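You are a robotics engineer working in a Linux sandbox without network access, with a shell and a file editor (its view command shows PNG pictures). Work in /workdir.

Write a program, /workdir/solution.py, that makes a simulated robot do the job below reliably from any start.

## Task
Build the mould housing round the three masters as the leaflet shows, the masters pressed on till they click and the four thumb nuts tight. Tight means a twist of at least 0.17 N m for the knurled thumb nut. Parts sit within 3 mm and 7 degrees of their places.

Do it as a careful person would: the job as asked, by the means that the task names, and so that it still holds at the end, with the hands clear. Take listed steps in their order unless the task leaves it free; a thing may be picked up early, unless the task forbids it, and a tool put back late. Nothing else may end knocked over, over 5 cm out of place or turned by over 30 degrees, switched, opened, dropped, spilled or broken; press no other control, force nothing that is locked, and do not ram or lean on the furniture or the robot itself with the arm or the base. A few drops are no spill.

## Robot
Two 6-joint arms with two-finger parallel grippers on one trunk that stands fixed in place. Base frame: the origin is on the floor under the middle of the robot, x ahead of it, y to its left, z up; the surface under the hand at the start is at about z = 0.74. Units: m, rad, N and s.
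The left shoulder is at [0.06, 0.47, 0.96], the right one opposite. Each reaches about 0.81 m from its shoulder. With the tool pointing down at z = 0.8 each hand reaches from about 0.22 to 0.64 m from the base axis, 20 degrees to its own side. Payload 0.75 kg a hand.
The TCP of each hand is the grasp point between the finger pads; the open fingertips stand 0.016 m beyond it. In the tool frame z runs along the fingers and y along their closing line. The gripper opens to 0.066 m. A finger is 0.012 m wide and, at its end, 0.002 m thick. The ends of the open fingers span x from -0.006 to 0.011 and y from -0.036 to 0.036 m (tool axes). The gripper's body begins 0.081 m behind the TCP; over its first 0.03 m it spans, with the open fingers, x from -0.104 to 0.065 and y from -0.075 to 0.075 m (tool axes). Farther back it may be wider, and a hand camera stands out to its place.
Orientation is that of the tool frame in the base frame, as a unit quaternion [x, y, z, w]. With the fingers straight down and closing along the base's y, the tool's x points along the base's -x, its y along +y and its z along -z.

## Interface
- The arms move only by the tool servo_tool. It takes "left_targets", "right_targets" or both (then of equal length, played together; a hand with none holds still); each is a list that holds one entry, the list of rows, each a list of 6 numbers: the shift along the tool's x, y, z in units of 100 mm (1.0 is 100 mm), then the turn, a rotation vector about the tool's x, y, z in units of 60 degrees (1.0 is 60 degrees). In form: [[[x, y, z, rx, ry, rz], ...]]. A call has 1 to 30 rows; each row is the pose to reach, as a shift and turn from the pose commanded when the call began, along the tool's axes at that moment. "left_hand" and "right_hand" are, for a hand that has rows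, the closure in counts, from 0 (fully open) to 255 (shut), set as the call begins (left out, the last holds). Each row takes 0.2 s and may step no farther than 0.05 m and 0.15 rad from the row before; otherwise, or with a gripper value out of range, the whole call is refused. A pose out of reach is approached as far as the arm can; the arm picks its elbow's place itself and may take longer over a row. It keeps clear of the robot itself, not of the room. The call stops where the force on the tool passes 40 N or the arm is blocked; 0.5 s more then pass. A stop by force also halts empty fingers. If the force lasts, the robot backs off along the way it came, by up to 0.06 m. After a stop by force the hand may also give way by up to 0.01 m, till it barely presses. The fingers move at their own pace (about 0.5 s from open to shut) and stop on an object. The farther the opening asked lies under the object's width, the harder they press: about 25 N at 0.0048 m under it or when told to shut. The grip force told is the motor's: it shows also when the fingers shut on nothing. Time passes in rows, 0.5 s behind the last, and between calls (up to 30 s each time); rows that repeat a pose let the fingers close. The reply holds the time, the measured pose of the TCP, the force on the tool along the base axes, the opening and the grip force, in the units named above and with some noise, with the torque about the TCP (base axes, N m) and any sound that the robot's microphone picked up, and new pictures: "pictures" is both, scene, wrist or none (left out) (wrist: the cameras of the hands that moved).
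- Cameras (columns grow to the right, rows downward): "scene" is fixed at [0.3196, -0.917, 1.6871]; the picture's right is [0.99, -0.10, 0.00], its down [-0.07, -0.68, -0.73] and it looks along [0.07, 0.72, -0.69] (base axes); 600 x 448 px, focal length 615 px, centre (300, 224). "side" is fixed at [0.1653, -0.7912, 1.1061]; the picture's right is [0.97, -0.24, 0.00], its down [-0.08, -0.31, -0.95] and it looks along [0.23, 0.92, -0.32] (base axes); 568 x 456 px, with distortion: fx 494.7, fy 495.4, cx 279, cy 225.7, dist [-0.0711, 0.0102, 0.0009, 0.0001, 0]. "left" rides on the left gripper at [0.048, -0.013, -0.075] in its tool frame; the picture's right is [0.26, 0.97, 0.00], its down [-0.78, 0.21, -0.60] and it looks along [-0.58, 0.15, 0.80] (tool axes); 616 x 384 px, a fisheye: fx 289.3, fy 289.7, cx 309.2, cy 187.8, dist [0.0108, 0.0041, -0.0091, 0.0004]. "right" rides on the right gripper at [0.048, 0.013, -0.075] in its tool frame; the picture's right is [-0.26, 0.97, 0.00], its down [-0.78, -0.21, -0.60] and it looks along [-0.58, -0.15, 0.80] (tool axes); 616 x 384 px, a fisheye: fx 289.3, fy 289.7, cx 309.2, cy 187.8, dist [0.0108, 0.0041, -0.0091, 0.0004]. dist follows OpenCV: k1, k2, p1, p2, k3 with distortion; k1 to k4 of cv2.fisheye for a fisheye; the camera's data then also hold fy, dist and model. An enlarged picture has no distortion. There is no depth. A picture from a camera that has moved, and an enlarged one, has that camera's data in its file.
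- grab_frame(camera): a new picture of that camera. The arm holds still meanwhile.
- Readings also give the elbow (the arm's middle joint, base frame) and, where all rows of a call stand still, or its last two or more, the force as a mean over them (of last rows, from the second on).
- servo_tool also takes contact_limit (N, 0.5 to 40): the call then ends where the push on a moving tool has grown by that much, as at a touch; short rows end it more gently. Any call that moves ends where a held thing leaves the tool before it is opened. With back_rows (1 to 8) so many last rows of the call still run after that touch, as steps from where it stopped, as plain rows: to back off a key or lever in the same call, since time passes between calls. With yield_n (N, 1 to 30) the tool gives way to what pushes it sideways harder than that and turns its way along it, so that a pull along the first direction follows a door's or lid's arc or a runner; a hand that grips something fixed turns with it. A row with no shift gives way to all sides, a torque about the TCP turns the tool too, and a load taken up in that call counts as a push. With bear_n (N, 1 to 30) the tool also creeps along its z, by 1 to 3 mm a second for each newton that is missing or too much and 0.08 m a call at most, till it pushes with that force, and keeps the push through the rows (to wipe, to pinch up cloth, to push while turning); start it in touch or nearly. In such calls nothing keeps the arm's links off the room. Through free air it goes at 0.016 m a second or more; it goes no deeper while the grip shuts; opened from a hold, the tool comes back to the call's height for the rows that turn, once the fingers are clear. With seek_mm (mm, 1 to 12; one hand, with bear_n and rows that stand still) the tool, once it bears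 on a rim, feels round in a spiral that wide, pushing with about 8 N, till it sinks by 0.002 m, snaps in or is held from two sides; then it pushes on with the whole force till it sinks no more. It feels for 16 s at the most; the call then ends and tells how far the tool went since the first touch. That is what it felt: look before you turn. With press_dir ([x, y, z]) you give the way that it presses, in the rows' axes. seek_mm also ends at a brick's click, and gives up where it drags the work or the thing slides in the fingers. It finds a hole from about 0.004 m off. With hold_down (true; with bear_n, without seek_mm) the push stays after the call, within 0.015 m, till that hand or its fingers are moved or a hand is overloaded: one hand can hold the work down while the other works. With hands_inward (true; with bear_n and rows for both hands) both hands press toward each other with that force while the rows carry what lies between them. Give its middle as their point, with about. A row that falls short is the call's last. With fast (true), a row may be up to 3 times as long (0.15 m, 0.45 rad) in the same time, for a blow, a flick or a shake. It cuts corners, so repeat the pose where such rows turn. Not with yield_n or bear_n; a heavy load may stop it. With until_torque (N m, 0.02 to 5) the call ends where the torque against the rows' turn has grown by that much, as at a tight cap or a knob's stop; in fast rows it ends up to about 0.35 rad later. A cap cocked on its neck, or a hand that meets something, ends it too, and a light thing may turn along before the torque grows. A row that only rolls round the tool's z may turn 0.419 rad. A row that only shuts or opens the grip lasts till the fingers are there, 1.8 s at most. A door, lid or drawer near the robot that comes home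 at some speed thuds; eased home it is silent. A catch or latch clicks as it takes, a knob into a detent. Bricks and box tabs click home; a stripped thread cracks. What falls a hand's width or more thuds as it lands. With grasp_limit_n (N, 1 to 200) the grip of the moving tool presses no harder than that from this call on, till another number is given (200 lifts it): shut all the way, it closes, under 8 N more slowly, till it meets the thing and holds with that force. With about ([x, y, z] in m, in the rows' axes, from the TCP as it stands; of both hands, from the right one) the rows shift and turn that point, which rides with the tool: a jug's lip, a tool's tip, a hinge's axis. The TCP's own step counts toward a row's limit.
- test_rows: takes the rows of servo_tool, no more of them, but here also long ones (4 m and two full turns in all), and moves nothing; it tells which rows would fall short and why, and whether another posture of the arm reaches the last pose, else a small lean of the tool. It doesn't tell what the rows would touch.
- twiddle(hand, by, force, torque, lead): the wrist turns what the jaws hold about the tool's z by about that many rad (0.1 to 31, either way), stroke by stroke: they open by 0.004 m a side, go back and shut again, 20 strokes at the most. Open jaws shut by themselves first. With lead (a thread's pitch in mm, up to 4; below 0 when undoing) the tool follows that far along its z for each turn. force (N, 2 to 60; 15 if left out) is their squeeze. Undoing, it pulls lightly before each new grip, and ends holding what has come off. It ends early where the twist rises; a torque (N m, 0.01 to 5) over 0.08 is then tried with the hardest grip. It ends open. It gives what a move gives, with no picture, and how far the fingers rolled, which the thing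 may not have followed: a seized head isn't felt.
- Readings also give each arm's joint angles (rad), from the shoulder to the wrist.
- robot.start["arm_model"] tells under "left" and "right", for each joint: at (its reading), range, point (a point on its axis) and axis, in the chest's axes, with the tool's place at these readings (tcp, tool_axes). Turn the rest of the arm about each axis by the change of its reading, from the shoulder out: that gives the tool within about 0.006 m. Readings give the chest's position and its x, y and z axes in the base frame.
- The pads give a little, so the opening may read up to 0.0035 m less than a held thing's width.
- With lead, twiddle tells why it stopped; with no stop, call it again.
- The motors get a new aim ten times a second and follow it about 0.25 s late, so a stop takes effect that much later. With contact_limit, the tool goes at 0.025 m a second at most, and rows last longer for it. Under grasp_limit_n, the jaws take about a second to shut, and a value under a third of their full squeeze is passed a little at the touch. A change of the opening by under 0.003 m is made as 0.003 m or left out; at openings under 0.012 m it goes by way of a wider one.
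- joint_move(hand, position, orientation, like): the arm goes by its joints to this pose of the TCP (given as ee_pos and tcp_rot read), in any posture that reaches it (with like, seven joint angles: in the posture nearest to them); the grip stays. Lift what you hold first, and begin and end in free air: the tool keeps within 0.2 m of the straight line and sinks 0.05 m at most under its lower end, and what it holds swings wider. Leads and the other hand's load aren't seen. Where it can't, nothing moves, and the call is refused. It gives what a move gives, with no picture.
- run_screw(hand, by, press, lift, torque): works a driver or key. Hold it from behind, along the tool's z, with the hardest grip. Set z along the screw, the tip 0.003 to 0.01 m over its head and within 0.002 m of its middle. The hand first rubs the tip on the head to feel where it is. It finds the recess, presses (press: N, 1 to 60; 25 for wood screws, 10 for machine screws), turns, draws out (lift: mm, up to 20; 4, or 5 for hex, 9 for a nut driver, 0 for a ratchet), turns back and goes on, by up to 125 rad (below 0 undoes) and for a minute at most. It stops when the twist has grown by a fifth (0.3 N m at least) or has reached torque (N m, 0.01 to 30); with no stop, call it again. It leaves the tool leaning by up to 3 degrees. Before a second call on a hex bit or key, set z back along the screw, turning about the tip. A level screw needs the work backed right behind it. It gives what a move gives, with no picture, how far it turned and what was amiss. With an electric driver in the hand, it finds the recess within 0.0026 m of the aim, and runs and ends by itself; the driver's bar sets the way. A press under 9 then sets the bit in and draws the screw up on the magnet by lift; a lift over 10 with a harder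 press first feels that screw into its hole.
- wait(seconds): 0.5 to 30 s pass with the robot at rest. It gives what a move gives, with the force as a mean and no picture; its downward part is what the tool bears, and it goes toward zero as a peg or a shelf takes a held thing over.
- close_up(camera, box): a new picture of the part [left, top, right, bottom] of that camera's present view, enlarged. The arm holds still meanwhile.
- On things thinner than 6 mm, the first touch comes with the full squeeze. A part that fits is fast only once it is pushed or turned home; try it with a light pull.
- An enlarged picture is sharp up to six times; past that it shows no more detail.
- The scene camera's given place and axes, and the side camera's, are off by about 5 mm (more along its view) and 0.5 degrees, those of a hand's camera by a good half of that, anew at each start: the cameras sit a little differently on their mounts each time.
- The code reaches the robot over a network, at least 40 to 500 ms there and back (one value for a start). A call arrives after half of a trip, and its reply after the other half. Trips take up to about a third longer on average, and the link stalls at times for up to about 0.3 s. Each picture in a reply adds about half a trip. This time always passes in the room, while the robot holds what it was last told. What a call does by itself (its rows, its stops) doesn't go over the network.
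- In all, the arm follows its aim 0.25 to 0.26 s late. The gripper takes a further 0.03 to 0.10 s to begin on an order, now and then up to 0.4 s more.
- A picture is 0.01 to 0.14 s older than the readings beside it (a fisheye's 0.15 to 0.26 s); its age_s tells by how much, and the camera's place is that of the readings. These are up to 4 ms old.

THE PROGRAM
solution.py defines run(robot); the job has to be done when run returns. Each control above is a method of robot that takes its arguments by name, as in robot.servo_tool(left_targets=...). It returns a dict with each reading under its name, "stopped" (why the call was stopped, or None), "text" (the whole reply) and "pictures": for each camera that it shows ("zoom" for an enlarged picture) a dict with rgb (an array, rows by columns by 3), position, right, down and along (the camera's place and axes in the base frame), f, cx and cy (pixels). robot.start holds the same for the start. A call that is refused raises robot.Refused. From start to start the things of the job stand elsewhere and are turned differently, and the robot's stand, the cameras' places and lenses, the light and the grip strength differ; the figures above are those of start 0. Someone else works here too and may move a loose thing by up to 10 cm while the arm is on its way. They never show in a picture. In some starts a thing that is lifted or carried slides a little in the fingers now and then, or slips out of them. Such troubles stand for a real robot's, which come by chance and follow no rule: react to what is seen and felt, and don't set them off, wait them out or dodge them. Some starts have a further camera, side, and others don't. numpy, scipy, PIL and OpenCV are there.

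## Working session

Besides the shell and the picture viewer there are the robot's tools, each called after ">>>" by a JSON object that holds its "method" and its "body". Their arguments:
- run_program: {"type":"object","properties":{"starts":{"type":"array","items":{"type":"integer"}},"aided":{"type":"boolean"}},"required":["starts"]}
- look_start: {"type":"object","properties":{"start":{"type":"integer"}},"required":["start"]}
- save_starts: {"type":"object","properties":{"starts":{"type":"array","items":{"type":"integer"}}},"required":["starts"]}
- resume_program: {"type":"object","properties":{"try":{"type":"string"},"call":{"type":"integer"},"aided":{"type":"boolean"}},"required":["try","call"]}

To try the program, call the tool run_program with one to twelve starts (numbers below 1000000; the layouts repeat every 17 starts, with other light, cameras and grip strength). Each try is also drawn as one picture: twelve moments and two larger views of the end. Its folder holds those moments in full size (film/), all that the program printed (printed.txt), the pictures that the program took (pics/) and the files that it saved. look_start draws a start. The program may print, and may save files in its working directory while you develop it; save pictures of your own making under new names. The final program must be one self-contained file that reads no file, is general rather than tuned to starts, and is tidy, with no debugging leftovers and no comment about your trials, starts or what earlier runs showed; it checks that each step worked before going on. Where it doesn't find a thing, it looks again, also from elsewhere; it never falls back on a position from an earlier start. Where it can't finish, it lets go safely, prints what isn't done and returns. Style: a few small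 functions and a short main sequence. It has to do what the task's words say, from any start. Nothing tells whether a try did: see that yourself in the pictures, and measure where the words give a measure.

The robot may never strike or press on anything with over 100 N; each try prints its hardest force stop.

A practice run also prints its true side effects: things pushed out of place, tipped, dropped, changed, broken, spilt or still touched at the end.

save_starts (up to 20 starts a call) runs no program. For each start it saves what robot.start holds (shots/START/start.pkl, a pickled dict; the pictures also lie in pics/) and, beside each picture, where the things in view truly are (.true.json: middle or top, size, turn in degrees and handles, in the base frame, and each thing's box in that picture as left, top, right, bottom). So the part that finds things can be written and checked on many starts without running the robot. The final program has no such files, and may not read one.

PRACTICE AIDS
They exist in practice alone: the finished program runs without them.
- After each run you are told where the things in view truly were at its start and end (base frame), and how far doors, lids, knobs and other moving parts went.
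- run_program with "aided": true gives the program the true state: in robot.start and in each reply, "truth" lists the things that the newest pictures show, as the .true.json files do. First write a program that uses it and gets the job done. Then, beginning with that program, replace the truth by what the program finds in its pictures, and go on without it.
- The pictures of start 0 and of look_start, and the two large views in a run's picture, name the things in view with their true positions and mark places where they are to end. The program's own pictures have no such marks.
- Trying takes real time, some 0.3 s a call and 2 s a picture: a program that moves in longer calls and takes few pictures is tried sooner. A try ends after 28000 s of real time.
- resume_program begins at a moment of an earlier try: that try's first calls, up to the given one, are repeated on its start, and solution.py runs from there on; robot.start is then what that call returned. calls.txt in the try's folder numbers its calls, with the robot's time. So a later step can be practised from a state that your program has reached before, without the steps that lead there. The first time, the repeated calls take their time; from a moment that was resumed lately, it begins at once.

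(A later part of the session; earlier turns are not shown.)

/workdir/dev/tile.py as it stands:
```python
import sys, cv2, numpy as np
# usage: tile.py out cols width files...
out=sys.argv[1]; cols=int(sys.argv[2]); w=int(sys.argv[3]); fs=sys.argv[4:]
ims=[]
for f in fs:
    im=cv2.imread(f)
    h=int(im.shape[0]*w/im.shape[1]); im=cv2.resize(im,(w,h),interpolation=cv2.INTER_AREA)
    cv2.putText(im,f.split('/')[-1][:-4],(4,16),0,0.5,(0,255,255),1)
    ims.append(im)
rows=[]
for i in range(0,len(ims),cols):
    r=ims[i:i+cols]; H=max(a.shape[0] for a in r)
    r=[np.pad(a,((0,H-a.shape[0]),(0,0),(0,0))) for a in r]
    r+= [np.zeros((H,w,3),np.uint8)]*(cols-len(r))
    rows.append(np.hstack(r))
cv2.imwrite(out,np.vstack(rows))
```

```bash
cd /workdir; grep -v -E "nut  fit|byframe|plate \[|nut held" runs/037_start95/log.txt | cut -c1-210
```

```text
[1034 1228] === slot 12 nut
[1034 1228]  plan nut [-177.  -88.   -6.    0.   62.]  cost 4.3 left angle 40 w 25 cpu 3
[1047 1245]    seat left lean 40 [ 45.  -75.   62.1]
[1063 1260]     gate h 1.8 stray 0.75 load 1.1 w 22.4
[1065 1260]     THREAD air off 0.41 side 0.35 up 0.22 depth -2.2 theta 16 xyz [-0.5  0.2  2.2] tilt 2.4 load 1.1 ([0.614, 0.017, 0.827], 1)
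[1065 1260]     AIM OFF (2.5, 0)
[1082 1273]     touch h 1.6 stray 1.46 load 1.2 w 22.4
[1084 1273]     THREAD touch off 4.17 side -3.64 up 2.03 depth -1.0 theta 17 xyz [4.  0.2 1.6] tilt 1.0 load 1.2 ([0.618, 0.016, 0.827], 2)
[1084 1273]     AIM OFF (0, 1.6)
[1105 1290]    STOP servo_tool stopped in row 1 (left hand): the force on the tool passed its limit at 40 N (the readings are from after the stop); the commanded pose is now the measured one ['stops so far: 1, 
[1105 1290] TROUBLE command:1589 < step:1598 < step:2388 < sink:1626 < onto_stud:1885 < onto_stud:2437 < insert:1918 < carry:2220 < seat:2235 < fill:2253 < persist:2302 the left arm was stopped
[1143 1356] STOCK 12 views; missing [] cpu 14
[1143 1356]    nut [-61, -385, -16, 0, 3]; nut [-120, -188, -5, 0, 1]; nut [-120, -312, -6, 0, 0]; nut [45, -74, 62, 1, 154]
[1151 1383]     hold [-55.2  39.5   5.6] h 0.8 stray 3.57 load 16.7 w 0.0
[1323 1659]    TIGHT idle 0.100: 31 21 6 -18 27 turned 1949 right span 38 lean 48
[1328 1666] === slot 13 nut
[1328 1666]  plan nut [-120. -188.   -5.    0.    1.]  cost 3.4 left angle 30 w 25 cpu 21
[1346 1690]    seat left lean 30 [45.  75.  62.1]
[1359 1711]     gate h 2.8 stray 0.46 load 3.1 w 23.5
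[1361 1711]     THREAD air off 5.00 side -1.91 up 4.62 depth -1.9 theta 11 xyz [ 0.  -4.6  2.8] tilt 0.2 load 3.1 ([0.619, 0.169, 0.826], 3)
[1361 1711]     AIM OFF (-2.5, 0)
[1404 1745]     touch h -2.8 stray 1.59 load 2.8 w 22.4
[1406 1745]     THREAD touch off 0.85 side 0.79 up 0.33 depth 3.4 theta 11 xyz [-1.1 -0.5 -3.3] tilt 5.3 load 2.8 ([0.618, 0.174, 0.821], 10)
[1406 1745]     AIM OFF (0, -1.6)
[1437 1770]     touch h 9.1 stray 3.54 load -3.3 w 22.4
[1439 1770]     THREAD touch off 5.33 side 3.98 up 3.54 depth -7.5 theta 10 xyz [-4.2  1.8  8. ] tilt 3.9 load -3.3 ([0.615, 0.174, 0.832], 6)
[1479 1802]     touch h -3.0 stray 0.56 load 2.0 w 22.4
[1481 1802]     THREAD touch off 1.42 side 1.20 up -0.77 depth 2.8 theta 9 xyz [-0.2  1.2 -2.8] tilt 2.5 load 2.0 ([0.618, 0.173, 0.822], 4)
[1512 1826]     touch h 8.4 stray 4.62 load -4.9 w 22.4
[1514 1826]     THREAD touch off 6.16 side 3.18 up 5.28 depth -7.4 theta 11 xyz [-4.5  2.1  8.3] tilt 0.3 load -4.9 ([0.614, 0.174, 0.832], 1)
[1514 1826]     end h 8.5 stray 7.68 load -4.9 w 22.4
[1531 1840]     gate h 1.2 stray 0.07 load 1.3 w 22.4
[1533 1840]     THREAD air off 3.71 side 3.35 up -1.60 depth -1.9 theta 10 xyz [1.  3.7 1.6] tilt 0.7 load 1.3 ([0.618, 0.171, 0.826], 1)
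[1533 1840]     AIM OFF (0, 2.2)
[1565 1866]     touch h 2.1 stray 0.67 load 1.7 w 22.4
[1567 1866]     THREAD touch off 2.28 side 2.21 up -0.57 depth -2.1 theta 10 xyz [0.3 2.4 2. ] tilt 1.1 load 1.7 ([0.618, 0.169, 0.827], 2)
[1567 1866]     AIM OFF (-1.5, 0)
[1602 1893]     touch h 1.7 stray 0.92 load 3.4 w 22.4
[1604 1893]     THREAD touch off 1.69 side 1.35 up 1.01 depth -2.3 theta 10 xyz [-0.9  1.2  2.4] tilt 0.9 load 3.4 ([0.617, 0.167, 0.827], 2)
[1627 1912]     touch h 1.8 stray 0.31 load 2.2 w 22.4
[1629 1912]     THREAD touch off 0.51 side 0.50 up 0.13 depth -1.9 theta 10 xyz [0.1 0.5 1.9] tilt 0.9 load 2.2 ([0.618, 0.166, 0.827], 2)
[1629 1912]     end h 2.0 stray 5.00 load 2.2 w 22.4
[1637 1918] TROUBLE seat:2245 < fill:2253 < persist:2302 the nut is not seen in its place
[1677 2011] STOCK 15 views; missing [] cpu 55
[1677 2011]    nut [-61, -385, -17, 0, -2]; nut [-119, -312, -6, 0, 1]; nut [79, 168, 0, 90, 161]
[1677 2011]  plan nut [ 79. 168.   0.  90. 161.]  cost 5.1 left angle 40 w 25 cpu 59
[1680 2024]  plan nut [ 77. 168.   0.  90. -20.]  cost 8.7 left angle 130 w 25 cpu 60
[1704 2046]    rest left lean 38 [431.1 378.9 762.5]
[1720 2064]  plan nut [-147.  297.   -0.   90. -120.]  cost 3.7 left angle 40 w 25 cpu 61
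[1734 2079]    seat left lean 40 [45.  75.  62.1]
[1750 2096]     gate h 1.2 stray 0.51 load 3.0 w 22.1
[1752 2096]     THREAD air off 0.22 side 0.03 up 0.21 depth -0.4 theta 71 xyz [-0.3 -0.1  0.3] tilt 0.2 load 3.0 ([0.618, 0.161, 0.825], 0)
[1752 2096]     AIM OFF (0, -2.2)
[1788 2124]     touch h 8.4 stray 4.66 load -4.7 w 22.1
[1790 2124]     THREAD touch off 7.09 side -1.07 up 7.01 depth -7.9 theta 70 xyz [-5.1  0.4  9.3] tilt 1.1 load -4.7 ([0.615, 0.161, 0.835], 1)
[1790 2124]     AIM OFF (1.5, 0)
[1829 2155]     touch h -1.3 stray 0.65 load 4.4 w 22.1
[1831 2155]     THREAD touch off 0.14 side 0.04 up 0.13 depth 0.7 theta 71 xyz [ 0.7  0.1 -0.1] tilt 0.4 load 4.4 ([0.62, 0.161, 0.825], 0)
[1831 2155]     end h 0.7 stray 1.92 load 4.4 w 22.1
[1847 2174]     hold [ -0.4 -71.5  54.5] h 0.3 stray 0.74 load 15.2 w 0.0
[1906 2325]    T 1938 at 86 twist -0.03 w 22.4 ([0.62, 0.159, 0.821], 'tilt', 0, 'yaw', -90.0)
[1908 2326]    T 1950 at 98 twist -0.01 w 22.4 ([0.62, 0.159, 0.821], 'tilt', 0, 'yaw', -101.0)
[1912 2332]    T 1993 at 43 twist -0.03 w 22.4 ([0.62, 0.159, 0.821], 'tilt', 0, 'yaw', -137.0)
[1914 2334]    T 2036 at 86 twist -0.02 w 22.4 ([0.62, 0.159, 0.821], 'tilt', 0, 'yaw', -180.0)
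[1916 2336]    T 2047 at 98 twist -0.01 w 22.4 ([0.62, 0.159, 0.821], 'tilt', 0, 'yaw', 169.0)
[1919 2341]    T 2090 at 43 twist -0.08 w 22.4 ([0.62, 0.159, 0.821], 'tilt', 0, 'yaw', 133.0)
[1921 2343]    T 2133 at 86 twist -0.03 w 22.4 ([0.62, 0.159, 0.821], 'tilt', 0, 'yaw', 90.0)
[1923 2344]    T 2145 at 98 twist -0.03 w 22.4 ([0.62, 0.159, 0.821], 'tilt', 0, 'yaw', 79.0)
[1927 2351]    T 2188 at 43 twist -0.09 w 22.4 ([0.62, 0.159, 0.821], 'tilt', 0, 'yaw', 42.0)
[1929 2353]    T 2231 at 86 twist -0.01 w 22.4 ([0.62, 0.159, 0.821], 'tilt', 0, 'yaw', 0.0)
[1931 2354]    T 2242 at 98 twist -0.04 w 22.4 ([0.62, 0.159, 0.821], 'tilt', 0, 'yaw', -11.0)
[1934 2360]    T 2285 at 43 twist -0.03 w 22.4 ([0.62, 0.159, 0.82], 'tilt', 0, 'yaw', -47.0)
[1936 2362]    T 2328 at 86 twist 0.09 w 22.4 ([0.62, 0.159, 0.82], 'tilt', 0, 'yaw', -88.0)
[1938 2363]    T 2340 at 98 twist 0.07 w 22.1 ([0.62, 0.159, 0.82], 'tilt', 0, 'yaw', -100.0)
[1942 2369]    T 2383 at 43 twist 0.09 w 22.1 ([0.62, 0.159, 0.82], 'tilt', 0, 'yaw', -135.0)
[1944 2371]    T 2426 at 86 twist 0.25 w 22.4 ([0.62, 0.159, 0.82], 'tilt', 0, 'yaw', -176.0)
[1946 2372]    T 2435 at 95 twist 0.22 w 22.4 ([0.62, 0.159, 0.82], 'tilt', 0, 'yaw', 176.0)
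[1949 2378]    T 2444 at 9 twist 0.18 w 22.4 ([0.62, 0.159, 0.82], 'tilt', 0, 'yaw', 171.0)
[1951 2379]    T 2453 at 18 twist 0.34 w 22.4 ([0.62, 0.159, 0.82], 'tilt', 0, 'yaw', 162.0)
[1951 2379]    TIGHT idle 0.100: -3 -3 -1 -3 -2 -1 -8 -3 -3 -9 -1 -4 -3 9 7 9 25 22 18 34 turned 2453 left span 98 lean 35
[1953 2380]    T 2462 at 27 twist 0.22 w 22.4 ([0.62, 0.159, 0.82], 'tilt', 0, 'yaw', 154.0)
[1955 2381]    T 2471 at 36 twist 0.32 w 22.4 ([0.62, 0.159, 0.82], 'tilt', 0, 'yaw', 145.0)
[1957 2383]    T 2480 at 45 twist 0.22 w 22.4 ([0.62, 0.159, 0.82], 'tilt', 0, 'yaw', 136.0)
[1959 2384]    T 2489 at 54 twist 0.22 w 22.4 ([0.62, 0.159, 0.82], 'tilt', 0, 'yaw', 128.0)
[1964 2390] === slot 14 nut
[1964 2390]  plan nut [-119. -312.   -6.    0.    1.]  cost 2.2 right angle 30 w 25 cpu 66
[1978 2408]    seat right lean 30 [-45.  -75.   62.1]
[1988 2418]     gate h 4.6 stray 0.42 load 1.5 w 23.5
[1990 2418]     THREAD air off 4.15 side 0.22 up 4.14 depth -3.1 theta 58 xyz [-0.2 -0.4  5.2] tilt 0.5 load 1.5 ([0.522, 0.013, 0.83], 0)
[2010 2433]     touch h -0.5 stray 0.67 load 2.1 w 23.2
[2012 2433]     THREAD touch off 0.14 side -0.14 up 0.03 depth -0.2 theta 58 xyz [-0.2  0.   0.1] tilt 1.1 load 2.1 ([0.522, 0.014, 0.825], 0)
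[2012 2433]     end h -0.4 stray 1.45 load 2.1 w 23.2
[2025 2450]     hold [-0.2 72.1 53.4] h -0.5 stray 0.36 load 18.2 w 0.0
[2100 2642]    TIGHT idle 0.120: -3 1 -6 0 0 15 12 21 15 13 3 17 17 16 31 turned 2229 right span 90 lean 42
[2105 2649] === slot 15 nut
[2105 2649]  plan nut [ -61. -385.  -17.    0.   -2.]  cost 5.8 right angle 30 w 25 cpu 71
[2120 2669]    rest right lean 31 [427.1  19.  756.5]
[2137 2692]  plan nut [-144.  -62.   -5.    0. -150.]  cost 1.0 left angle 15 w 25 cpu 72
[2154 2715]    seat left lean 14 [-45.   75.   62.1]
[2174 2732]     gate h 4.1 stray 0.84 load 1.0 w 23.8
[2176 2732]     THREAD air off 3.07 side 0.07 up 3.07 depth -3.6 theta 45 xyz [-0.3  0.1  4.7] tilt 0.6 load 1.0 ([0.532, 0.166, 0.829], 0)
[2191 2744]     touch h 0.5 stray 0.48 load 3.7 w 23.8
[2193 2744]     THREAD touch off 0.12 side 0.06 up 0.11 depth -1.0 theta 45 xyz [-0.6  0.2  0.8] tilt 0.2 load 3.7 ([0.531, 0.166, 0.825], 0)
[2193 2744]     end h 0.6 stray 0.84 load 3.7 w 23.8
[2209 2764]     hold [  2.  -73.4  54.8] h 0.9 stray 2.49 load 12.9 w 0.0
[2267 2859]    TIGHT idle 0.105: 0 0 1 2 -2 2 -5 -3 1 12 14 14 22 18 26 turned 2309 left span 167 lean 0
[2278 2880] DONE
```

```bash
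cd /workdir/runs/037_start95; awk -F'[][ ]' '$2>=1346 && $2<=1680' log.txt | grep -E "fit|byframe|plate|THREAD|TROUBLE" | cut -c1-170; awk -F'[][ ]' '($2>=1085 && $2<=1105) || ($2>=1407 && $2<=1437)' steps.txt | cut -c1-110
```

```text
[1346 1690]    23 nut held fit [-122.3 -185.6   28.7    0.3  136.4] sup 0.48 54 change [-0.   0.1  0.5  0.1  0.6 -0. ]
[1350 1703]    24 nut held fit [ 25.4  92.   85.    2.5 134.1] sup 0.32 55 change [ 0.3 -0.   0.2 -0.1 -2.7  0. ]
[1351 1703]    25 byframe [ -1.4   4.   47.5   0.1 178.3] sup 0.47 100
[1351 1703]    26 plate [-0.2  3.5 -0.   0.  -2. ] sup 0.44 127
[1360 1711]    27 nut held fit [ 48.5  78.9  64.8   0.2 133.2] sup 0.35 56 change [-0.   0.  -0.2  0.   0.1 -0. ]
[1361 1711]    28 byframe [ -1.3   8.8  47.5   0.1 177.9] sup 0.89 79
[1361 1711]     THREAD air off 5.00 side -1.91 up 4.62 depth -1.9 theta 11 xyz [ 0.  -4.6  2.8] tilt 0.2 load 3.1 ([0.619, 0.169, 0.826], 3)
[1405 1745]    29 nut held fit [ 47.4  84.2  58.8   5.3 132.8] sup 0.52 49 change [ 0.1 -0.  -0.4  0.1  5.2 -0. ]
[1406 1745]    30 byframe [ -1.6  10.5  47.5   0.1 177.8] sup 0.86 67
[1406 1745]     THREAD touch off 0.85 side 0.79 up 0.33 depth 3.4 theta 11 xyz [-1.1 -0.5 -3.3] tilt 5.3 load 2.8 ([0.618, 0.174, 0.821], 10)
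[1438 1770]    31 nut held fit [ 44.8  84.5  70.1   3.9 132.1] sup 0.53 51 change [-0.2  0.2 -1.  -0.1  3.1 -0. ]
[1439 1770]    32 byframe [ -1.1   8.5  47.5   0.1 177.8] sup 0.83 62
[1439 1770]     THREAD touch off 5.33 side 3.98 up 3.54 depth -7.5 theta 10 xyz [-4.2  1.8  8. ] tilt 3.9 load -3.3 ([0.615, 0.174, 0.832], 6)
[1480 1802]    33 nut held fit [ 48.1  83.3  59.2   2.5 132.2] sup 0.56 52 change [-0.3 -0.1  0.3  0.3  0.5 -0. ]
[1481 1802]    34 byframe [ -1.8   7.6  47.5   0.1 177.7] sup 0.87 76
[1481 1802]     THREAD touch off 1.42 side 1.20 up -0.77 depth 2.8 theta 9 xyz [-0.2  1.2 -2.8] tilt 2.5 load 2.0 ([0.618, 0.173, 0.822], 4)
[1513 1826]    35 nut held fit [ 43.6  83.6  70.3   0.3 132. ] sup 0.53 52 change [ 0.   0.1  0.   0.2  0.1 -0. ]
[1514 1826]    36 byframe [ -1.7   6.9  47.5   0.1 177.8] sup 0.86 81
[1514 1826]     THREAD touch off 6.16 side 3.18 up 5.28 depth -7.4 theta 11 xyz [-4.5  2.1  8.3] tilt 0.3 load -4.9 ([0.614, 0.174, 0.832], 1)
[1517 1829]    37 nut held fit [ 31.6  94.5  82.3   0.4 132.3] sup 0.55 52 change [ 0.1 -0.   0.7  0.2 -0.1  0. ]
[1518 1829]    38 byframe [ -1.4   9.7  47.5   0.1 177.7] sup 0.54 102
[1518 1829]    39 plate [ 0.   7.6 -0.   0.  -2.2] sup 0.51 128
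[1532 1840]    40 nut held fit [ 48.   80.9  63.7   0.7 132.9] sup 0.53 52 change [-0.  -0.   0.4  0.4 -0.6  0. ]
[1533 1840]    41 byframe [ -2.    5.9  47.5   0.1 177.8] sup 0.83 74
[1533 1840]     THREAD air off 3.71 side 3.35 up -1.60 depth -1.9 theta 10 xyz [1.  3.7 1.6] tilt 0.7 load 1.3 ([0.618, 0.171, 0.826], 1)
[1566 1866]    42 nut held fit [ 47.5  79.   64.    1.1 133. ] sup 0.54 52 change [-0.1  0.1 -0.2  0.2  1.2 -0. ]
[1567 1866]    43 byframe [ -2.1   5.6  47.5   0.1 177.7] sup 0.86 78
[1567 1866]     THREAD touch off 2.28 side 2.21 up -0.57 depth -2.1 theta 10 xyz [0.3 2.4 2. ] tilt 1.1 load 1.7 ([0.618, 0.169, 0.827], 2)
[1603 1893]    44 nut held fit [ 46.6  76.7  64.5   0.9 132.8] sup 0.56 52 change [-0.  -0.   0.7  0.3  0.2 -0. ]
[1604 1893]    45 byframe [ -1.8   4.4  47.5   0.1 177.7] sup 0.92 77
[1604 1893]     THREAD touch off 1.69 side 1.35 up 1.01 depth -2.3 theta 10 xyz [-0.9  1.2  2.4] tilt 0.9 load 3.4 ([0.617, 0.167, 0.827], 2)
[1628 1912]    46 nut held fit [ 47.2  75.6  64.    0.9 132.9] sup 0.57 52 change [ 0.   0.1  0.2  0.3  0.2 -0. ]
[1629 1912]    47 byframe [ -2.2   4.   47.5   0.1 177.6] sup 0.87 78
[1629 1912]     THREAD touch off 0.51 side 0.50 up 0.13 depth -1.9 theta 10 xyz [0.1 0.5 1.9] tilt 0.9 load 2.2 ([0.618, 0.166, 0.827], 2)
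[1636 1918]    48 byframe [ -1.3   4.2  47.5   0.1 177.7] sup 0.77 96
[1636 1918]    49 plate [ 0.7  3.1 -0.   0.  -2.2] sup 0.54 80
[1637 1918]    50 nut  fit [ 48.7  70.2  61.9   0.  132.8] sup 0.14 68 change [-4.7  4.1 -0.1  0.  -0.  -0. ]
[1637 1918] TROUBLE seat:2245 < fill:2253 < persist:2302 the nut is not seen in its place
[1670 1978]    51 byframe [ -1.5  -3.5  47.5   0.1 177.8] sup 0.68 1277
[1670 1978]    52 plate [-0.2 -2.2 -0.   0.  -2.2] sup 0.72 1121
[1680 2024]    53 nut  fit [ 77.1 168.5  -0.2  91.  -20.2] sup 0.63 87 change [  0.7  -0.3   2.1   0.6 179.    1.3]
[1085] l dz 2.5 h 1.8 miss [ 2.2 -0.8] rot [1.  1.2 0.2] load 0.7 w 22.4
[1086] l dz 2.5 h 1.7 miss [0.3 0.6] rot [1.4 2.1 0.2] load 0.7 w 22.4
[1087] l dz 2.5 h 1.7 miss [0.1 0.6] rot [ 1.6  2.1 -0.1] load -0.1 w 22.4
[1088] l dz 2.5 h 1.7 miss [-0.1  0.7] rot [ 1.5  2.1 -0.1] load -1.2 w 22.4
[1089] l dz 2.5 h 1.7 miss [-0.7  1.4] rot [ 1.8  2.4 -0.1] load -1.1 w 22.4
[1090] l dz 2.5 h 2.1 miss [-1.5  2.1] rot [1.9 2.7 0.2] load -1.7 w 22.4
[1091] l dz 2.5 h 4.0 miss [0.1 0.1] rot [1.4 2.3 0.2] load -3.0 w 22.4
[1092] l dz -1.5 h 4.5 miss [ 0.4 -0.3] rot [1.1 2.1 0.1] load -1.3 w 22.4
[1093] l dz -1.5 h 5.5 miss [ 1.  -1.2] rot [ 0.9  1.9 -0.1] load -2.3 w 22.4
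[1094] l dz 0.0 h 4.8 miss [0.8 0.5] rot [1.5 1.9 0.1] load -2.4 w 22.4
[1095] l dz 0.0 h 5.1 miss [0.8 0.4] rot [ 1.5  2.  -0. ] load -2.0 w 22.4
[1096] l dz 0.0 h 5.3 miss [1.  0.5] rot [1.4 1.9 0.1] load -1.6 w 22.4
[1097] l dz 0.0 h 5.3 miss [ 0.3 -0.2] rot [1.2 2.  0. ] load -1.6 w 22.4
[1098] l dz -1.5 h 5.7 miss [ 0.5 -0.5] rot [1.1 1.9 0. ] load -1.1 w 22.4
[1099] l dz -1.5 h 5.8 miss [ 0.9 -1.1] rot [ 1.1  1.8 -0. ] load 0.0 w 22.4
[1100] l dz 0.0 h 4.1 miss [ 0.2 -0.8] rot [ 1.1  1.8 -0.1] load -1.1 w 22.4
[1101] l dz 0.0 h 3.6 miss [1.2 0.4] rot [1.4 1.7 0. ] load -1.8 w 22.4
[1102] l dz 0.0 h 3.8 miss [1.2 0.5] rot [ 1.4  1.6 -0.1] load -1.0 w 22.4
[1103] l dz 0.0 h 2.6 miss [-0.5  0.6] rot [1.3 2.1 0.2] load -1.2 w 22.4
[1104] l dz -1.5 h 1.8 miss [-0.9 -0.4] rot [1.  2.1 0.1] load -1.3 w 22.4
[1407] l dz 2.5 h -2.1 miss [-2.1  1.4] rot [-3.5 -3.  -0.2] load 2.6 w 22.4
[1408] l dz 2.5 h -2.1 miss [-2.8  1.8] rot [-3.4 -2.7 -0.3] load 0.8 w 22.4
[1409] l dz 2.5 h -2.2 miss [-3.  2.] rot [-3.4 -2.4  0.2] load 0.0 w 22.4
[1410] l dz 2.5 h -2.0 miss [-2.6  2.6] rot [-3.1 -2.5  0.3] load -2.1 w 22.4
[1411] l dz 2.5 h 0.4 miss [-1.5  2.2] rot [-3.1 -2.7 -0. ] load -2.4 w 22.4
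[1412] l dz 2.5 h 0.6 miss [-1.2  2. ] rot [-3.1 -2.6  0.1] load -2.8 w 22.4
[1413] l dz 2.5 h 1.3 miss [-1.9  1.5] rot [-2.9 -2.5  0.1] load -2.4 w 22.4
[1414] l dz 2.5 h 3.0 miss [-0.2  0.4] rot [-3.  -2.9  0. ] load -4.2 w 22.4
[1415] l dz 2.5 h 3.3 miss [-0.5  0.8] rot [-2.9 -2.7  0.1] load -4.4 w 22.4
[1416] l dz 0.0 h 4.4 miss [-0.8 -0.4] rot [-2.6 -2.8  0.1] load -4.0 w 22.4
[1417] l dz 0.0 h 6.7 miss [-1.  -1.2] rot [-2.5 -2.6 -0.1] load -3.6 w 22.4
[1418] l dz 0.0 h 7.1 miss [ 0.2 -0.3] rot [-2.2 -3.1 -0.2] load -3.5 w 22.4
[1419] l dz -1.5 h 7.1 miss [0.5 0.4] rot [-2.  -3.  -0.2] load -3.2 w 22.4
[1420] l dz -1.5 h 7.1 miss [0.5 0.6] rot [-1.9 -3.  -0.2] load -2.6 w 22.4
[1421] l dz 0.0 h 8.0 miss [0.1 0.3] rot [-2.1 -2.6  0.1] load -2.1 w 22.4
[1422] l dz -1.5 h 9.1 miss [ 0.1 -0.3] rot [-2.1 -2.6  0.1] load -1.1 w 22.4
[1423] l dz -1.5 h 9.9 miss [ 1.1 -0.1] rot [-2.2 -2.9  0.2] load -0.6 w 22.4
[1424] l dz 0.0 h 9.5 miss [0.8 0.4] rot [-2.1 -2.7  0.2] load -1.3 w 22.4
[1425] l dz 0.0 h 8.9 miss [-0.2  0.3] rot [-1.9 -2.5  0. ] load -0.7 w 22.4
[1426] l dz -1.5 h 9.1 miss [-0.1  0.3] rot [-1.9 -2.5  0. ] load -0.5 w 22.4
[1427] l dz -1.5 h 8.8 miss [-0.8  0.3] rot [-1.9 -2.4 -0.1] load -0.8 w 22.4
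[1428] l dz 0.0 h 8.6 miss [-1.2  0.6] rot [-1.8 -2.2  0. ] load -0.6 w 22.4
[1429] l dz 0.0 h 9.0 miss [-1.3  0.4] rot [-1.6 -2.1 -0.1] load 0.1 w 22.4
[1430] l dz 0.0 h 12.1 miss [ 0.5 -0.6] rot [-1.8 -2.3 -0.2] load -0.4 w 22.4
[1431] l dz -1.5 h 12.3 miss [ 0.8 -0.7] rot [-1.8 -2.5 -0.1] load 1.7 w 22.4
[1432] l dz 0.0 h 11.7 miss [0.5 0.6] rot [-1.3 -2.4 -0.1] load 0.2 w 22.4
[1433] l dz -1.5 h 11.8 miss [0.7 0.1] rot [-1.5 -2.4  0.4] load 1.5 w 22.4
[1434] l dz -1.5 h 8.3 miss [-0.5  0.4] rot [-1.4 -1.9  0.3] load 0.2 w 22.4
[1435] l dz -1.5 h 8.4 miss [-0.5  0.3] rot [-1.5 -1.9  0.3] load 1.3 w 22.4
[1436] l dz -1.5 h 6.5 miss [-0.4  0.1] rot [-1.5 -1.9  0.3] load 2.1 w 22.4
[1437] l dz 18.5 h 9.1 miss [-3.4  1. ] rot [-0.5 -0.6 -0.2] load -3.3 w 22.4
```

```bash
cd /workdir/runs/037_start95; awk -F'[][ ]' '($2>=1351 && $2<=1366) || ($2>=1518 && $2<=1531) || ($2>=1605 && $2<=1636)' steps.txt | cut -c1-110; python3 ../../dev/tile.py ../../out/t.jpg 4 400 s024.jpg s025.jpg s026.jpg s028.jpg s046.jpg s047.jpg s048.jpg s049.jpg
```

```text
[1353] l dz -2.0 h 12.0 miss [-0.4 -0.8] rot [ 0.  -0.2 -0.4] load 1.4 w 23.5
[1354] l dz -2.0 h 9.2 miss [ 0.2 -0.7] rot [ 0.1 -0.2 -0.3] load 0.8 w 23.5
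[1355] l dz -2.0 h 7.6 miss [ 0.7 -0.5] rot [ 0.1 -0.  -0.2] load 0.8 w 23.5
[1356] l dz -2.0 h 6.6 miss [ 1.1 -0. ] rot [ 0.1 -0.1 -0.1] load 1.9 w 23.5
[1357] l dz -2.0 h 7.0 miss [ 2.2 -0.7] rot [ 0.  -0.2  0. ] load 2.1 w 23.5
[1358] l dz -2.0 h 4.4 miss [ 1.6 -0.6] rot [-0.3 -0.1  0.4] load 2.0 w 23.5
[1359] l dz 0.0 h 2.8 miss [ 0.3 -0.3] rot [-0.2  0.3  0.2] load 3.1 w 23.5
[1362] l dz 2.5 h 0.1 miss [ 0.1 -1.7] rot [0.8 0.6 0.2] load 0.2 w 22.4
[1363] l dz 2.5 h -1.4 miss [-0.8 -0.4] rot [1.2 0.8 0.1] load 0.0 w 22.4
[1364] l dz 2.5 h -2.1 miss [-2.1  0.2] rot [1.3 1.2 0.1] load -1.6 w 22.4
[1365] l dz 2.5 h -2.4 miss [-2.7  0.5] rot [ 1.5  1.4 -0.2] load -2.5 w 22.4
[1366] l dz 2.5 h -1.9 miss [-2.   0.4] rot [1.4 1.1 0. ] load -2.6 w 22.4
[1520] l dz -2.0 h 11.9 miss [0.8 0.9] rot [0.2 0.  0.1] load 0.9 w 22.4
[1521] l dz -2.0 h 9.5 miss [0.7 0.4] rot [0.1 0.1 0.2] load 1.5 w 22.4
[1522] l dz -2.0 h 7.2 miss [-0.2 -0.7] rot [-0.1  0.3 -0. ] load 0.2 w 22.4
[1523] l dz -2.0 h 6.1 miss [ 0.2 -1.1] rot [-0.1  0.3 -0.1] load 0.9 w 22.4
[1524] l dz -1.9 h 6.7 miss [ 1.6 -1.6] rot [-0.3 -0.2 -0.1] load 2.6 w 22.4
[1525] l dz -2.0 h 4.8 miss [ 0.7 -0.5] rot [ 0.  -0.1 -0.2] load 1.7 w 22.4
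[1526] l dz 0.0 h 4.5 miss [ 0.6 -0.5] rot [ 0.  -0.1 -0.2] load 2.6 w 22.4
[1527] l dz 0.0 h 4.1 miss [ 0.5 -0.5] rot [ 0.1  0.  -0.2] load 1.6 w 22.4
[1528] l dz 0.0 h 2.7 miss [-0.4  1.7] rot [0.4 0.5 0.4] load 1.3 w 22.4
[1529] l dz 0.0 h 1.3 miss [-1.   0.4] rot [0.  0.4 0.2] load 0.9 w 22.4
[1530] l dz 0.0 h 1.2 miss [-1.   0.4] rot [0.  0.4 0.2] load 0.9 w 22.4
[1531] l dz 0.0 h 1.2 miss [ 0.  -0.1] rot [ 0. -0.  0.] load 1.3 w 22.4
[1605] l dz 2.5 h 1.9 miss [-2.3  1. ] rot [-0.6 -0.2 -0.1] load 1.4 w 22.4
[1606] l dz 2.5 h 1.9 miss [-4.1  1.9] rot [-0.2  0.3 -0.2] load 0.3 w 22.4
[1607] l dz 2.5 h 3.4 miss [-2.2  1.2] rot [-0.3 -0.  -0. ] load 0.4 w 22.4
[1608] l dz 0.0 h 4.3 miss [-0.8  0.6] rot [-0.5 -0.5 -0. ] load -0.2 w 22.4
[1609] l dz 0.0 h 4.7 miss [0.3 0.2] rot [-0.6 -0.7 -0. ] load 0.2 w 22.4
[1610] l dz -1.5 h 4.9 miss [ 1.2 -0.3] rot [-0.6 -1.  -0. ] load 1.0 w 22.4
[1611] l dz 0.0 h 4.7 miss [ 1.2 -0.3] rot [-0.6 -1.  -0. ] load 0.3 w 22.4
[1612] l dz 0.0 h 3.6 miss [-0.7 -0.1] rot [-0.7 -0.6  0.1] load 1.0 w 22.4
[1613] l dz -1.5 h 3.6 miss [-0.4 -0.3] rot [-0.8 -0.7  0.1] load 0.5 w 22.4
[1614] l dz -1.5 h 3.9 miss [ 0.2 -0.5] rot [-0.8 -0.8  0.2] load 1.1 w 22.4
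[1615] l dz -1.5 h 3.6 miss [ 0.7 -0.7] rot [-0.9 -1.   0.3] load 1.9 w 22.4
[1616] l dz 0.0 h 1.8 miss [-1.3  0.2] rot [-0.7 -0.4 -0.1] load 0.7 w 22.4
[1617] l dz 0.0 h 1.8 miss [-1.4  0.2] rot [-0.7 -0.4 -0.1] load 1.2 w 22.4
[1618] l dz 0.0 h 2.7 miss [1.6 0.8] rot [-0.5 -1.2  0. ] load 2.4 w 22.4
[1619] l dz 0.0 h 2.4 miss [1.2 1. ] rot [-0.4 -1.1  0. ] load 1.1 w 22.4
[1620] l dz 0.0 h 1.8 miss [-0.8  0.3] rot [-0.4 -0.6 -0. ] load 2.4 w 22.4
[1621] l dz 0.0 h 1.9 miss [-0.8 -0. ] rot [-0.4 -0.4 -0.2] load 0.1 w 22.4
[1622] l dz -1.5 h 2.6 miss [ 1.  -0.2] rot [-0.6 -0.9 -0. ] load 1.7 w 22.4
[1623] l dz -1.5 h 2.6 miss [ 1.6 -0.4] rot [-0.5 -1.1  0. ] load 3.1 w 22.4
[1624] l dz -1.5 h 2.0 miss [ 0.6 -0.1] rot [-0.5 -0.7 -0. ] load 3.5 w 22.4
[1625] l dz -1.5 h 2.0 miss [ 0.5 -0.1] rot [-0.5 -0.7  0. ] load 4.3 w 22.4
[1626] l dz -1.5 h 2.0 miss [ 0.9 -0.4] rot [-0.7 -0.9 -0. ] load 5.5 w 22.4
[1627] l dz 9.5 h 1.8 miss [ 0.2 -0.2] rot [-0.4 -0.6 -0. ] load 2.2 w 22.4
[1631] l dz 8.0 h -0.9 miss [-1.8  1.2] rot [ 0.4  0.5 -0.1] load -3.3 w 36.2
[1632] l dz 4.5 h 0.9 miss [-2.4  1.3] rot [ 0.5  0.9 -0.2] load -3.8 w 36.2
[1633] l dz 4.5 h 6.7 miss [-0.2  0.6] rot [0.2 0.3 0.2] load -4.1 w 36.2
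[1634] l dz 4.5 h 10.6 miss [0.6 0.1] rot [0.2 0.3 0.2] load -4.5 w 36.2
```

View /workdir/out/t.jpg

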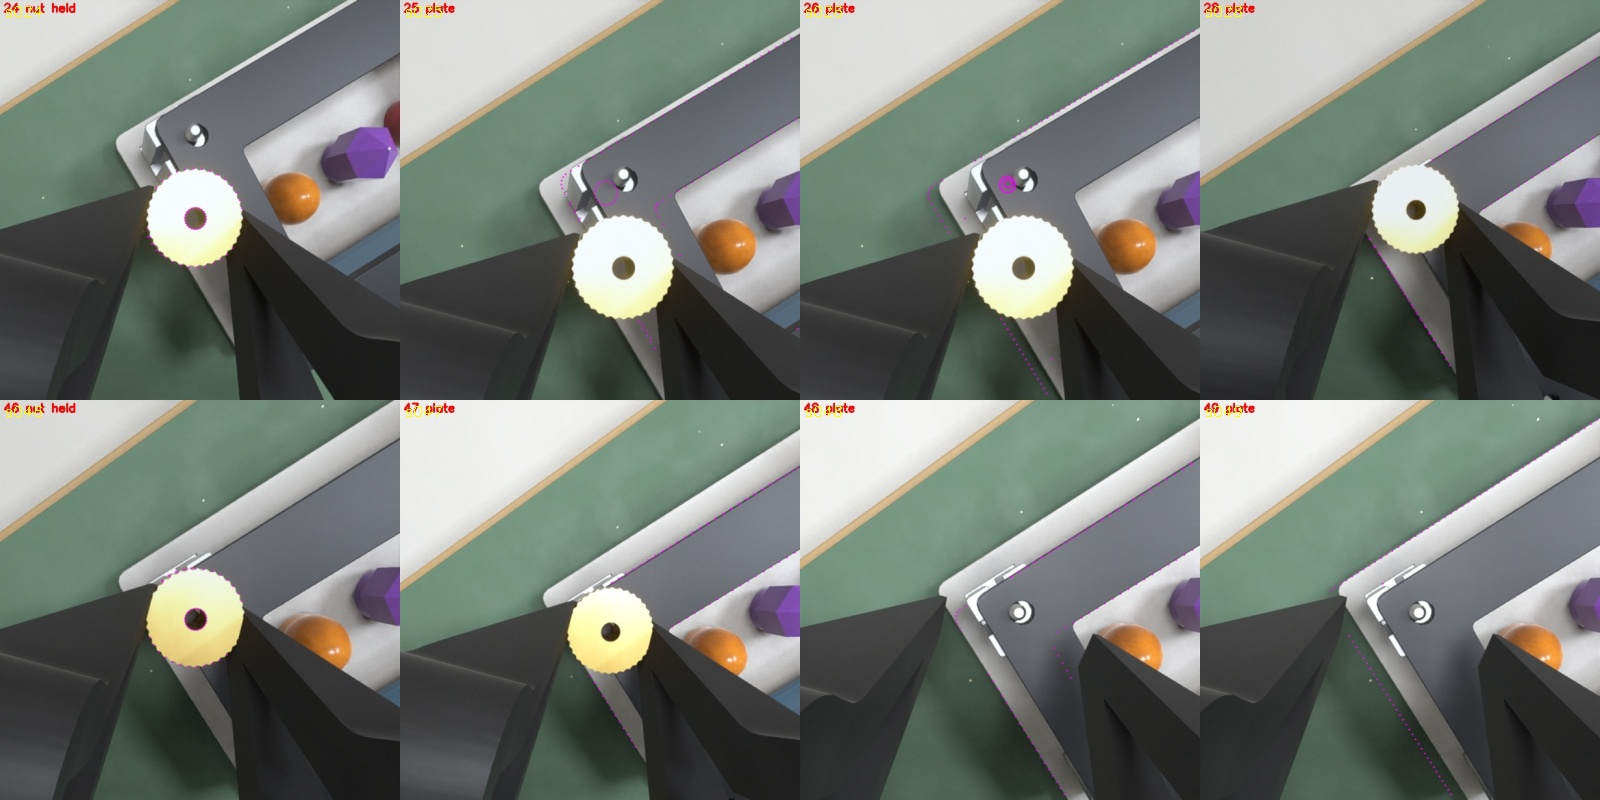

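```bash
cd /workdir/runs/037_start95; awk -F'[][ ]' '($2>=1151 && $2<=1325)' steps.txt | grep turn | cut -c1-130 | awk 'NR%4==0 || NR>40'; awk -F'[][ ]' '$2>=1143 && $2<=1330' log.txt | grep -E "fit|byframe|plate" | cut -c1-120; grep -h TIGHT ../035_start*/log.txt | sed 's/TIGHT idle//' | cut -c1-200
```

```text
[1169]    turn 150 at 38 [ 2.1 -1.2 -0.3  0.7  0.1 -0.1] Mv 0.13 w 22.4 ff 32 F [-4.7 -8.3  0.8] hold 15
[1181]    turn 300 at 38 [ 1.7 -1.5 -0.1  0.4 -0.  -0.4] Mv 0.04 w 22.4 ff 32 F [ -9.9 -10.9   3.1] hold 15
[1192]    turn 450 at 38 [ 1.5 -0.7  0.2  0.2  0.1 -0.4] Mv 0.11 w 22.4 ff 32 F [ -7.7 -10.    1.4] hold 15
[1204]    turn 600 at 38 [ 1.1 -1.3 -1.5  0.3  0.3 -0.1] Mv 0.14 w 22.4 ff 32 F [ -7.3 -11.7   1.3] hold 14
[1216]    turn 750 at 38 [ 1.8 -1.   1.3  0.5  0.  -0.4] Mv 0.07 w 22.4 ff 32 F [-7.  -8.1  1.6] hold 16
[1230]    turn 900 at 38 [ 1.3 -1.4 -0.4  0.3 -0.  -0.2] Mv 0.11 w 22.4 ff 32 F [-1.7 -1.8  1.4] hold 14
[1241]    turn 1050 at 38 [ 1.2 -1.3  0.3  0.4  0.1 -0.5] Mv 0.07 w 22.4 ff 31 F [-10.8 -12.7   2.9] hold 14
[1253]    turn 1200 at 38 [ 1.6 -0.4 -0.3  0.8  0.1  0. ] Mv 0.12 w 22.4 ff 32 F [-6.4 -9.9  0.8] hold 14
[1267]    turn 1350 at 38 [ 0.9 -0.9 -1.2  0.3  0.2 -0.2] Mv 0.11 w 22.4 ff 32 F [ -8.  -10.2   1.7] hold 14
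[1280]    turn 1500 at 38 [ 1.1 -0.9  1.2  0.7 -0.1 -0.1] Mv 0.10 w 22.4 ff 32 F [ -6.9 -10.2   1.9] hold 15
[1285]    turn 1538 at 38 [ 1.9 -0.5  0.9  0.3  0.1 -0. ] Mv 0.10 w 22.4 ff 32 F [-6.2 -9.3  0.6] hold 14
[1287]    turn 1575 at 38 [ 1.2 -0.8  0.1  0.5 -0.1 -0.2] Mv 0.07 w 22.4 ff 32 F [-5.7 -8.7  1.5] hold 14
[1290]    turn 1613 at 38 [ 0.9 -0.6  0.8  0.2  0.2 -0.5] Mv 0.08 w 22.4 ff 32 F [-13.1 -13.9   3.1] hold 13
[1292]    turn 1650 at 38 [ 1.1 -0.5  0.7  0.2  0.1 -0.5] Mv 0.09 w 22.4 ff 32 F [ -9.7 -10.9   3.6] hold 14
[1296]    turn 1688 at 38 [ 1.9 -0.4  1.   0.6 -0.1 -0.3] Mv 0.13 w 22.4 ff 32 F [-7.2 -9.   1.9] hold 14
[1298]    turn 1725 at 38 [ 1.7 -0.4  1.8  0.3  0.2  0.1] Mv 0.11 w 22.4 ff 33 F [ -9.  -11.    2.9] hold 14
[1300]    turn 1763 at 38 [ 1.2 -0.6 -0.6  0.3  0.5 -0.3] Mv 0.11 w 22.4 ff 32 F [-10.2 -11.9   4.3] hold 14
[1304]    turn 1800 at 38 [ 0.5 -1.  -1.   0.4  0.1 -0.3] Mv 0.18 w 22.4 ff 32 F [-5.5 -6.8  1.3] hold 14
[1308]    turn 1838 at 38 [ 1.1 -0.5  1.7 -0.3 -0.2 -0.1] Mv 0.31 w 23.8 ff 32 F [ -8.5 -11.5   2.6] hold 14
[1311]    turn 1875 at 38 [ 1.2 -0.8  0.7 -0.2 -0.1  0.6] Mv 0.38 w 22.7 ff 32 F [ -7.8 -10.1   2.4] hold 14
[1316]    turn 1912 at 38 [-0.3 -1.1 -1.3 -0.2 -0.1  0.1] Mv 0.41 w 22.7 ff 32 F [ -9.1 -11.5   2.8] hold 14
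[1320]    turn 1922 at 9 [ 1.1  0.5  2.4  0.3 -0.5  0.3] Mv 0.31 w 23.8 ff 32 F [11.3  5.6 -3.3] hold 14
[1321]    turn 1930 at 18 [ 1.3  0.   2.1  0.1 -0.2 -0.2] Mv 0.16 w 23.8 ff 32 F [ 9.1  6.5 -3.7] hold 15
[1322]    turn 1940 at 27 [ 1.2 -0.6  2.1  0.1 -0.  -0.1] Mv -0.08 w 22.7 ff 32 F [-10.9 -11.2   5.2] hold 12
[1323]    turn 1949 at 36 [ 1.8 -0.4  2.3 -0.1 -0.6  0.2] Mv 0.37 w 22.4 ff 32 F [ -7.7 -10.2   3.2] hold 14
[1143 1356]    10 byframe [ -0.3   2.7  47.5   0.1 179.5] sup 0.61 1438
[1143 1356]    11 plate [ 0.2  1.3 -0.   0.  -0.4] sup 0.71 1376
[1153 1383]    12 byframe [ -0.5   1.3  47.5   0.1 179.5] sup 0.64 402
[1153 1383]    13 plate [ 0.9  3.1 -0.   0.  -0.9] sup 0.45 138
[1154 1383]    14 nut  fit [ 45.1 -75.1  61.5   0.1   0.1] sup 0.76 96 change [ 0.4 -2.7 -0.3 -0.1  0.1  0. ]
[1159 1388]    15 nut  fit [ 44.5 -73.8  61.9   0.1   0.1] sup 0.70 104 change [-0.5  1.3  0.5  0.  -0.   0. ]
[1187 1438]    16 nut  fit [ 44.7 -75.3  60.4   0.2   0.1] sup 0.69 104 change [ 0.1 -1.5 -0.7 -0.1  0.1 -0. ]
[1218 1490]    17 nut  fit [ 43.6 -76.2  59.6   0.2   0.1] sup 0.70 104 change [-1.  -0.9  0.   0.  -0.   0. ]
[1248 1541]    18 nut  fit [ 42.7 -77.7  59.    0.3   0.1] sup 0.68 104 change [-0.9 -1.5  0.2 -0.2 -0.  -0. ]
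[1282 1594]    19 nut  fit [ 41.8 -78.4  57.2   0.3   0.1] sup 0.68 86 change [-0.9 -0.8 -1.   0.  -0.1 -0. ]
[1313 1646]    20 nut  fit [ 41.6 -78.3  57.1   0.1   0.1] sup 0.68 84 change [-0.2  0.2  0.6  0.1 -0.   0. ]
[1326 1662]    21 nut  fit [ 42.  -79.8  57.3   0.2   0.1] sup 0.71 88 change [ 0.4 -1.5  0.4 -0.   0.  -0. ]
[997 1342]     0.130: -5 -3 -1 -5 -8 4 -4 -1 0 4 37 30 turned 2280 right span 115 lean 35
[1121 1530]     0.095: 2 -1 2 4 2 -2 8 12 12 18 16 22 22 24 22 26 turned 2250 left span 167 lean 0
[1244 1721]     0.110: -1 0 -2 -4 1 -3 -2 -3 -1 -1 10 14 14 20 18 9 18 32 turned 2370 right span 167 lean 0
[1343 1889]     0.110: -5 -3 -1 1 -3 -1 -1 -5 -3 23 28 turned 2273 left span 167 lean 0
[1326 1986]     0.110: -2 3 -4 1 18 3 -13 15 31 20 -4 -11 33 turned 2112 right span 32 lean 48
[1562 2425]     0.150: -2 -5 -5 -8 -8 -3 -3 4 17 -5 7 4 9 9 11 -2 15 14 16 21 22 35 turned 2350 left span 117 lean 35
[1951 3117]     0.130: -5 -2 -5 5 2 21 20 22 17 16 13 12 8 -5 22 26 turned 2183 right span 88 lean 42
[2245 3612]     0.100: 3 0 3 4 2 2 4 1 0 5 20 24 19 21 31 turned 2343 left span 167 lean 0
[1037 1302]     0.130: -8 -4 2 -4 -3 3 -7 0 29 4 -3 27 turned 2259 right span 117 lean 35
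[1206 1558]     0.115: 2 2 2 -1 1 -2 -0 -3 2 2 6 12 15 20 22 16 20 18 10 -2 17 23 23 26 turned 2453 left span 167 lean 0
[1341 1745]     0.105: -3 -2 0 0 1 2 0 1 -2 -1 7 20 18 24 turned 2363 right span 167 lean 0
[1469 1939]     0.125: 2 2 -1 -2 2 1 -2 2 8 20 18 22 30 turned 2291 left span 167 lean 0
[1205 1757]     0.110: 1 -1 0 2 33 23 9 3 -12 8 28 turned 2134 right span 42 lean 48
[1334 1965]     0.120: 1 -2 2 -2 -4 0 0 0 11 12 19 15 18 23 19 25 turned 2284 left span 167 lean 0
[1483 2271]     0.120: -8 0 -10 1 -3 13 19 20 14 18 9 15 16 11 -7 17 28 turned 2247 right span 90 lean 42
[1624 2507]     0.110: -2 -1 7 3 -1 -1 7 -1 9 9 17 14 18 26 18 14 4 -23 24 29 turned 2320 left span 167 lean 0
[1193 1728]     0.120: -1 -3 -5 14 18 36 21 14 2 9 40 turned 2126 right span 82 lean 35
[1348 2016]     0.100: -1 -2 -3 3 -2 3 6 8 19 8 5 19 18 19 16 13 23 19 31 turned 2290 left span 110 lean 25
[1513 2294]     0.120: 2 -5 -4 0 5 16 18 18 25 25 turned 2149 right span 132 lean 15
[1621 2486]     0.100: -5 -2 -3 -4 -2 4 -3 -2 -6 8 27 38 turned 2316 left span 167 lean 0
[992 1286]     0.145: -2 -3 -2 -4 -7 2 -3 -3 4 -2 36 20 14 -1 0 30 turned 2291 right span 120 lean 35
[1126 1474]     0.090: 0 7 1 0 1 -1 2 -1 -2 1 7 14 4 15 22 20 20 12 -17 15 26 turned 2426 left span 167 lean 0
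[1739 2383]     0.115: -0 2 -0 -0 -0 1 8 17 -13 17 14 18 24 26 turned 2232 right span 167 lean 0
[989 1229]     0.130: -7 -2 2 -1 -6 2 -7 -5 5 7 12 7 -8 36 3 18 30 turned 2277 right span 112 lean 35
[1120 1415]     0.090: 2 3 3 -1 -1 0 1 0 2 2 7 15 -2 6 15 22 17 23 23 25 turned 2417 left span 167 lean 0
[1240 1586]     0.105: -2 -1 -6 -1 -1 2 12 13 16 19 22 -10 0 7 28 turned 2211 right span 167 lean 0
[1408 1843]     0.105: -3 -1 2 1 -5 -2 -2 -1 0 26 28 turned 2273 left span 167 lean 0
[1254 1580]     0.110: 7 16 -3 2 27 30 turned 1996 right span 40 lean 48
[1382 1831]     0.110: -5 -3 1 -5 -4 -1 -5 0 1 -3 3 5 3 17 24 20 5 20 20 25 turned 2393 left span 102 lean 35
[1523 2104]     0.110: -6 0 2 -11 0 -5 -4 -2 3 -6 14 19 8 15 14 20 9 14 19 26 turned 2292 right span 92 lean 42
[1679 2309]     0.110: 0 -1 -4 -3 -4 0 -5 -1 3 20 19 10 -12 23 26 turned 2309 left span 167 lean 0
[1107 1590]     0.110: -5 -4 3 -4 -3 3 0 -5 6 8 31 30 turned 2280 right span 115 lean 35
[1238 1804]     0.110: 3 -2 -3 4 -5 2 2 4 10 8 17 10 14 14 16 18 21 28 turned 2284 left span 135 lean 15
[1466 2152]     0.090: 3 -2 3 1 3 5 9 22 24 turned 2187 right span 167 lean 0
[1666 2482]     0.120: 0 2 1 -2 -5 0 4 -1 -5 15 14 21 26 turned 2291 left span 167 lean 0
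[1107 1386]     0.110: -8 -2 -10 -1 -8 0 6 -10 9 24 24 19 4 -8 10 35 turned 2266 right span 80 lean 35
[1224 1553]     0.130: 1 -1 -1 1 -1 1 1 10 11 4 8 12 11 8 4 -5 12 9 20 28 turned 2286 left span 167 lean 0
[1347 1763]     0.110: 1 -5 0 -2 -2 13 12 18 17 23 21 24 19 4 -2 10 24 turned 2212 right span 132 lean 25
[1462 1931]     0.110: -2 -4 -7 -1 1 2 -2 2 5 21 22 7 2 25 turned 2304 left span 167 lean 0
[1104 1677]     0.130: 3 -1 -3 -1 -5 -1 1 -2 2 0 39 24 14 21 10 -12 14 27 turned 2334 right span 115 lean 35
[1231 1882]     0.100: -1 4 0 2 -1 5 11 9 16 14 18 2 18 17 19 19 23 23 29 turned 2247 left span 167 lean 0
[1350 2078]     0.110: -2 -1 6 1 1 2 -4 2 4 7 23 23 24 26 turned 2334 right span 167 lean 0
[1458 2277]     0.100: 0 -3 1 1 -2 3 -1 -1 16 20 17 24 8 -6 18 30 turned 2284 left span 167 lean 0
[1105 1519]     0.110: -4 -9 -6 3 -8 24 34 turned 2104 right span 88 lean 42
[1448 2042]     0.110: -2 -3 0 1 0 0 -1 1 2 2 21 19 18 18 22 10 -5 14 25 turned 2379 left span 167 lean 0
[1559 2254]     0.110: 2 1 5 12 14 13 8 -3 -14 27 25 turned 2106 right span 125 lean 25
[1669 2433]     0.115: -3 -1 4 4 -6 3 -3 4 5 24 20 23 30 turned 2291 left span 167 lean 0
```

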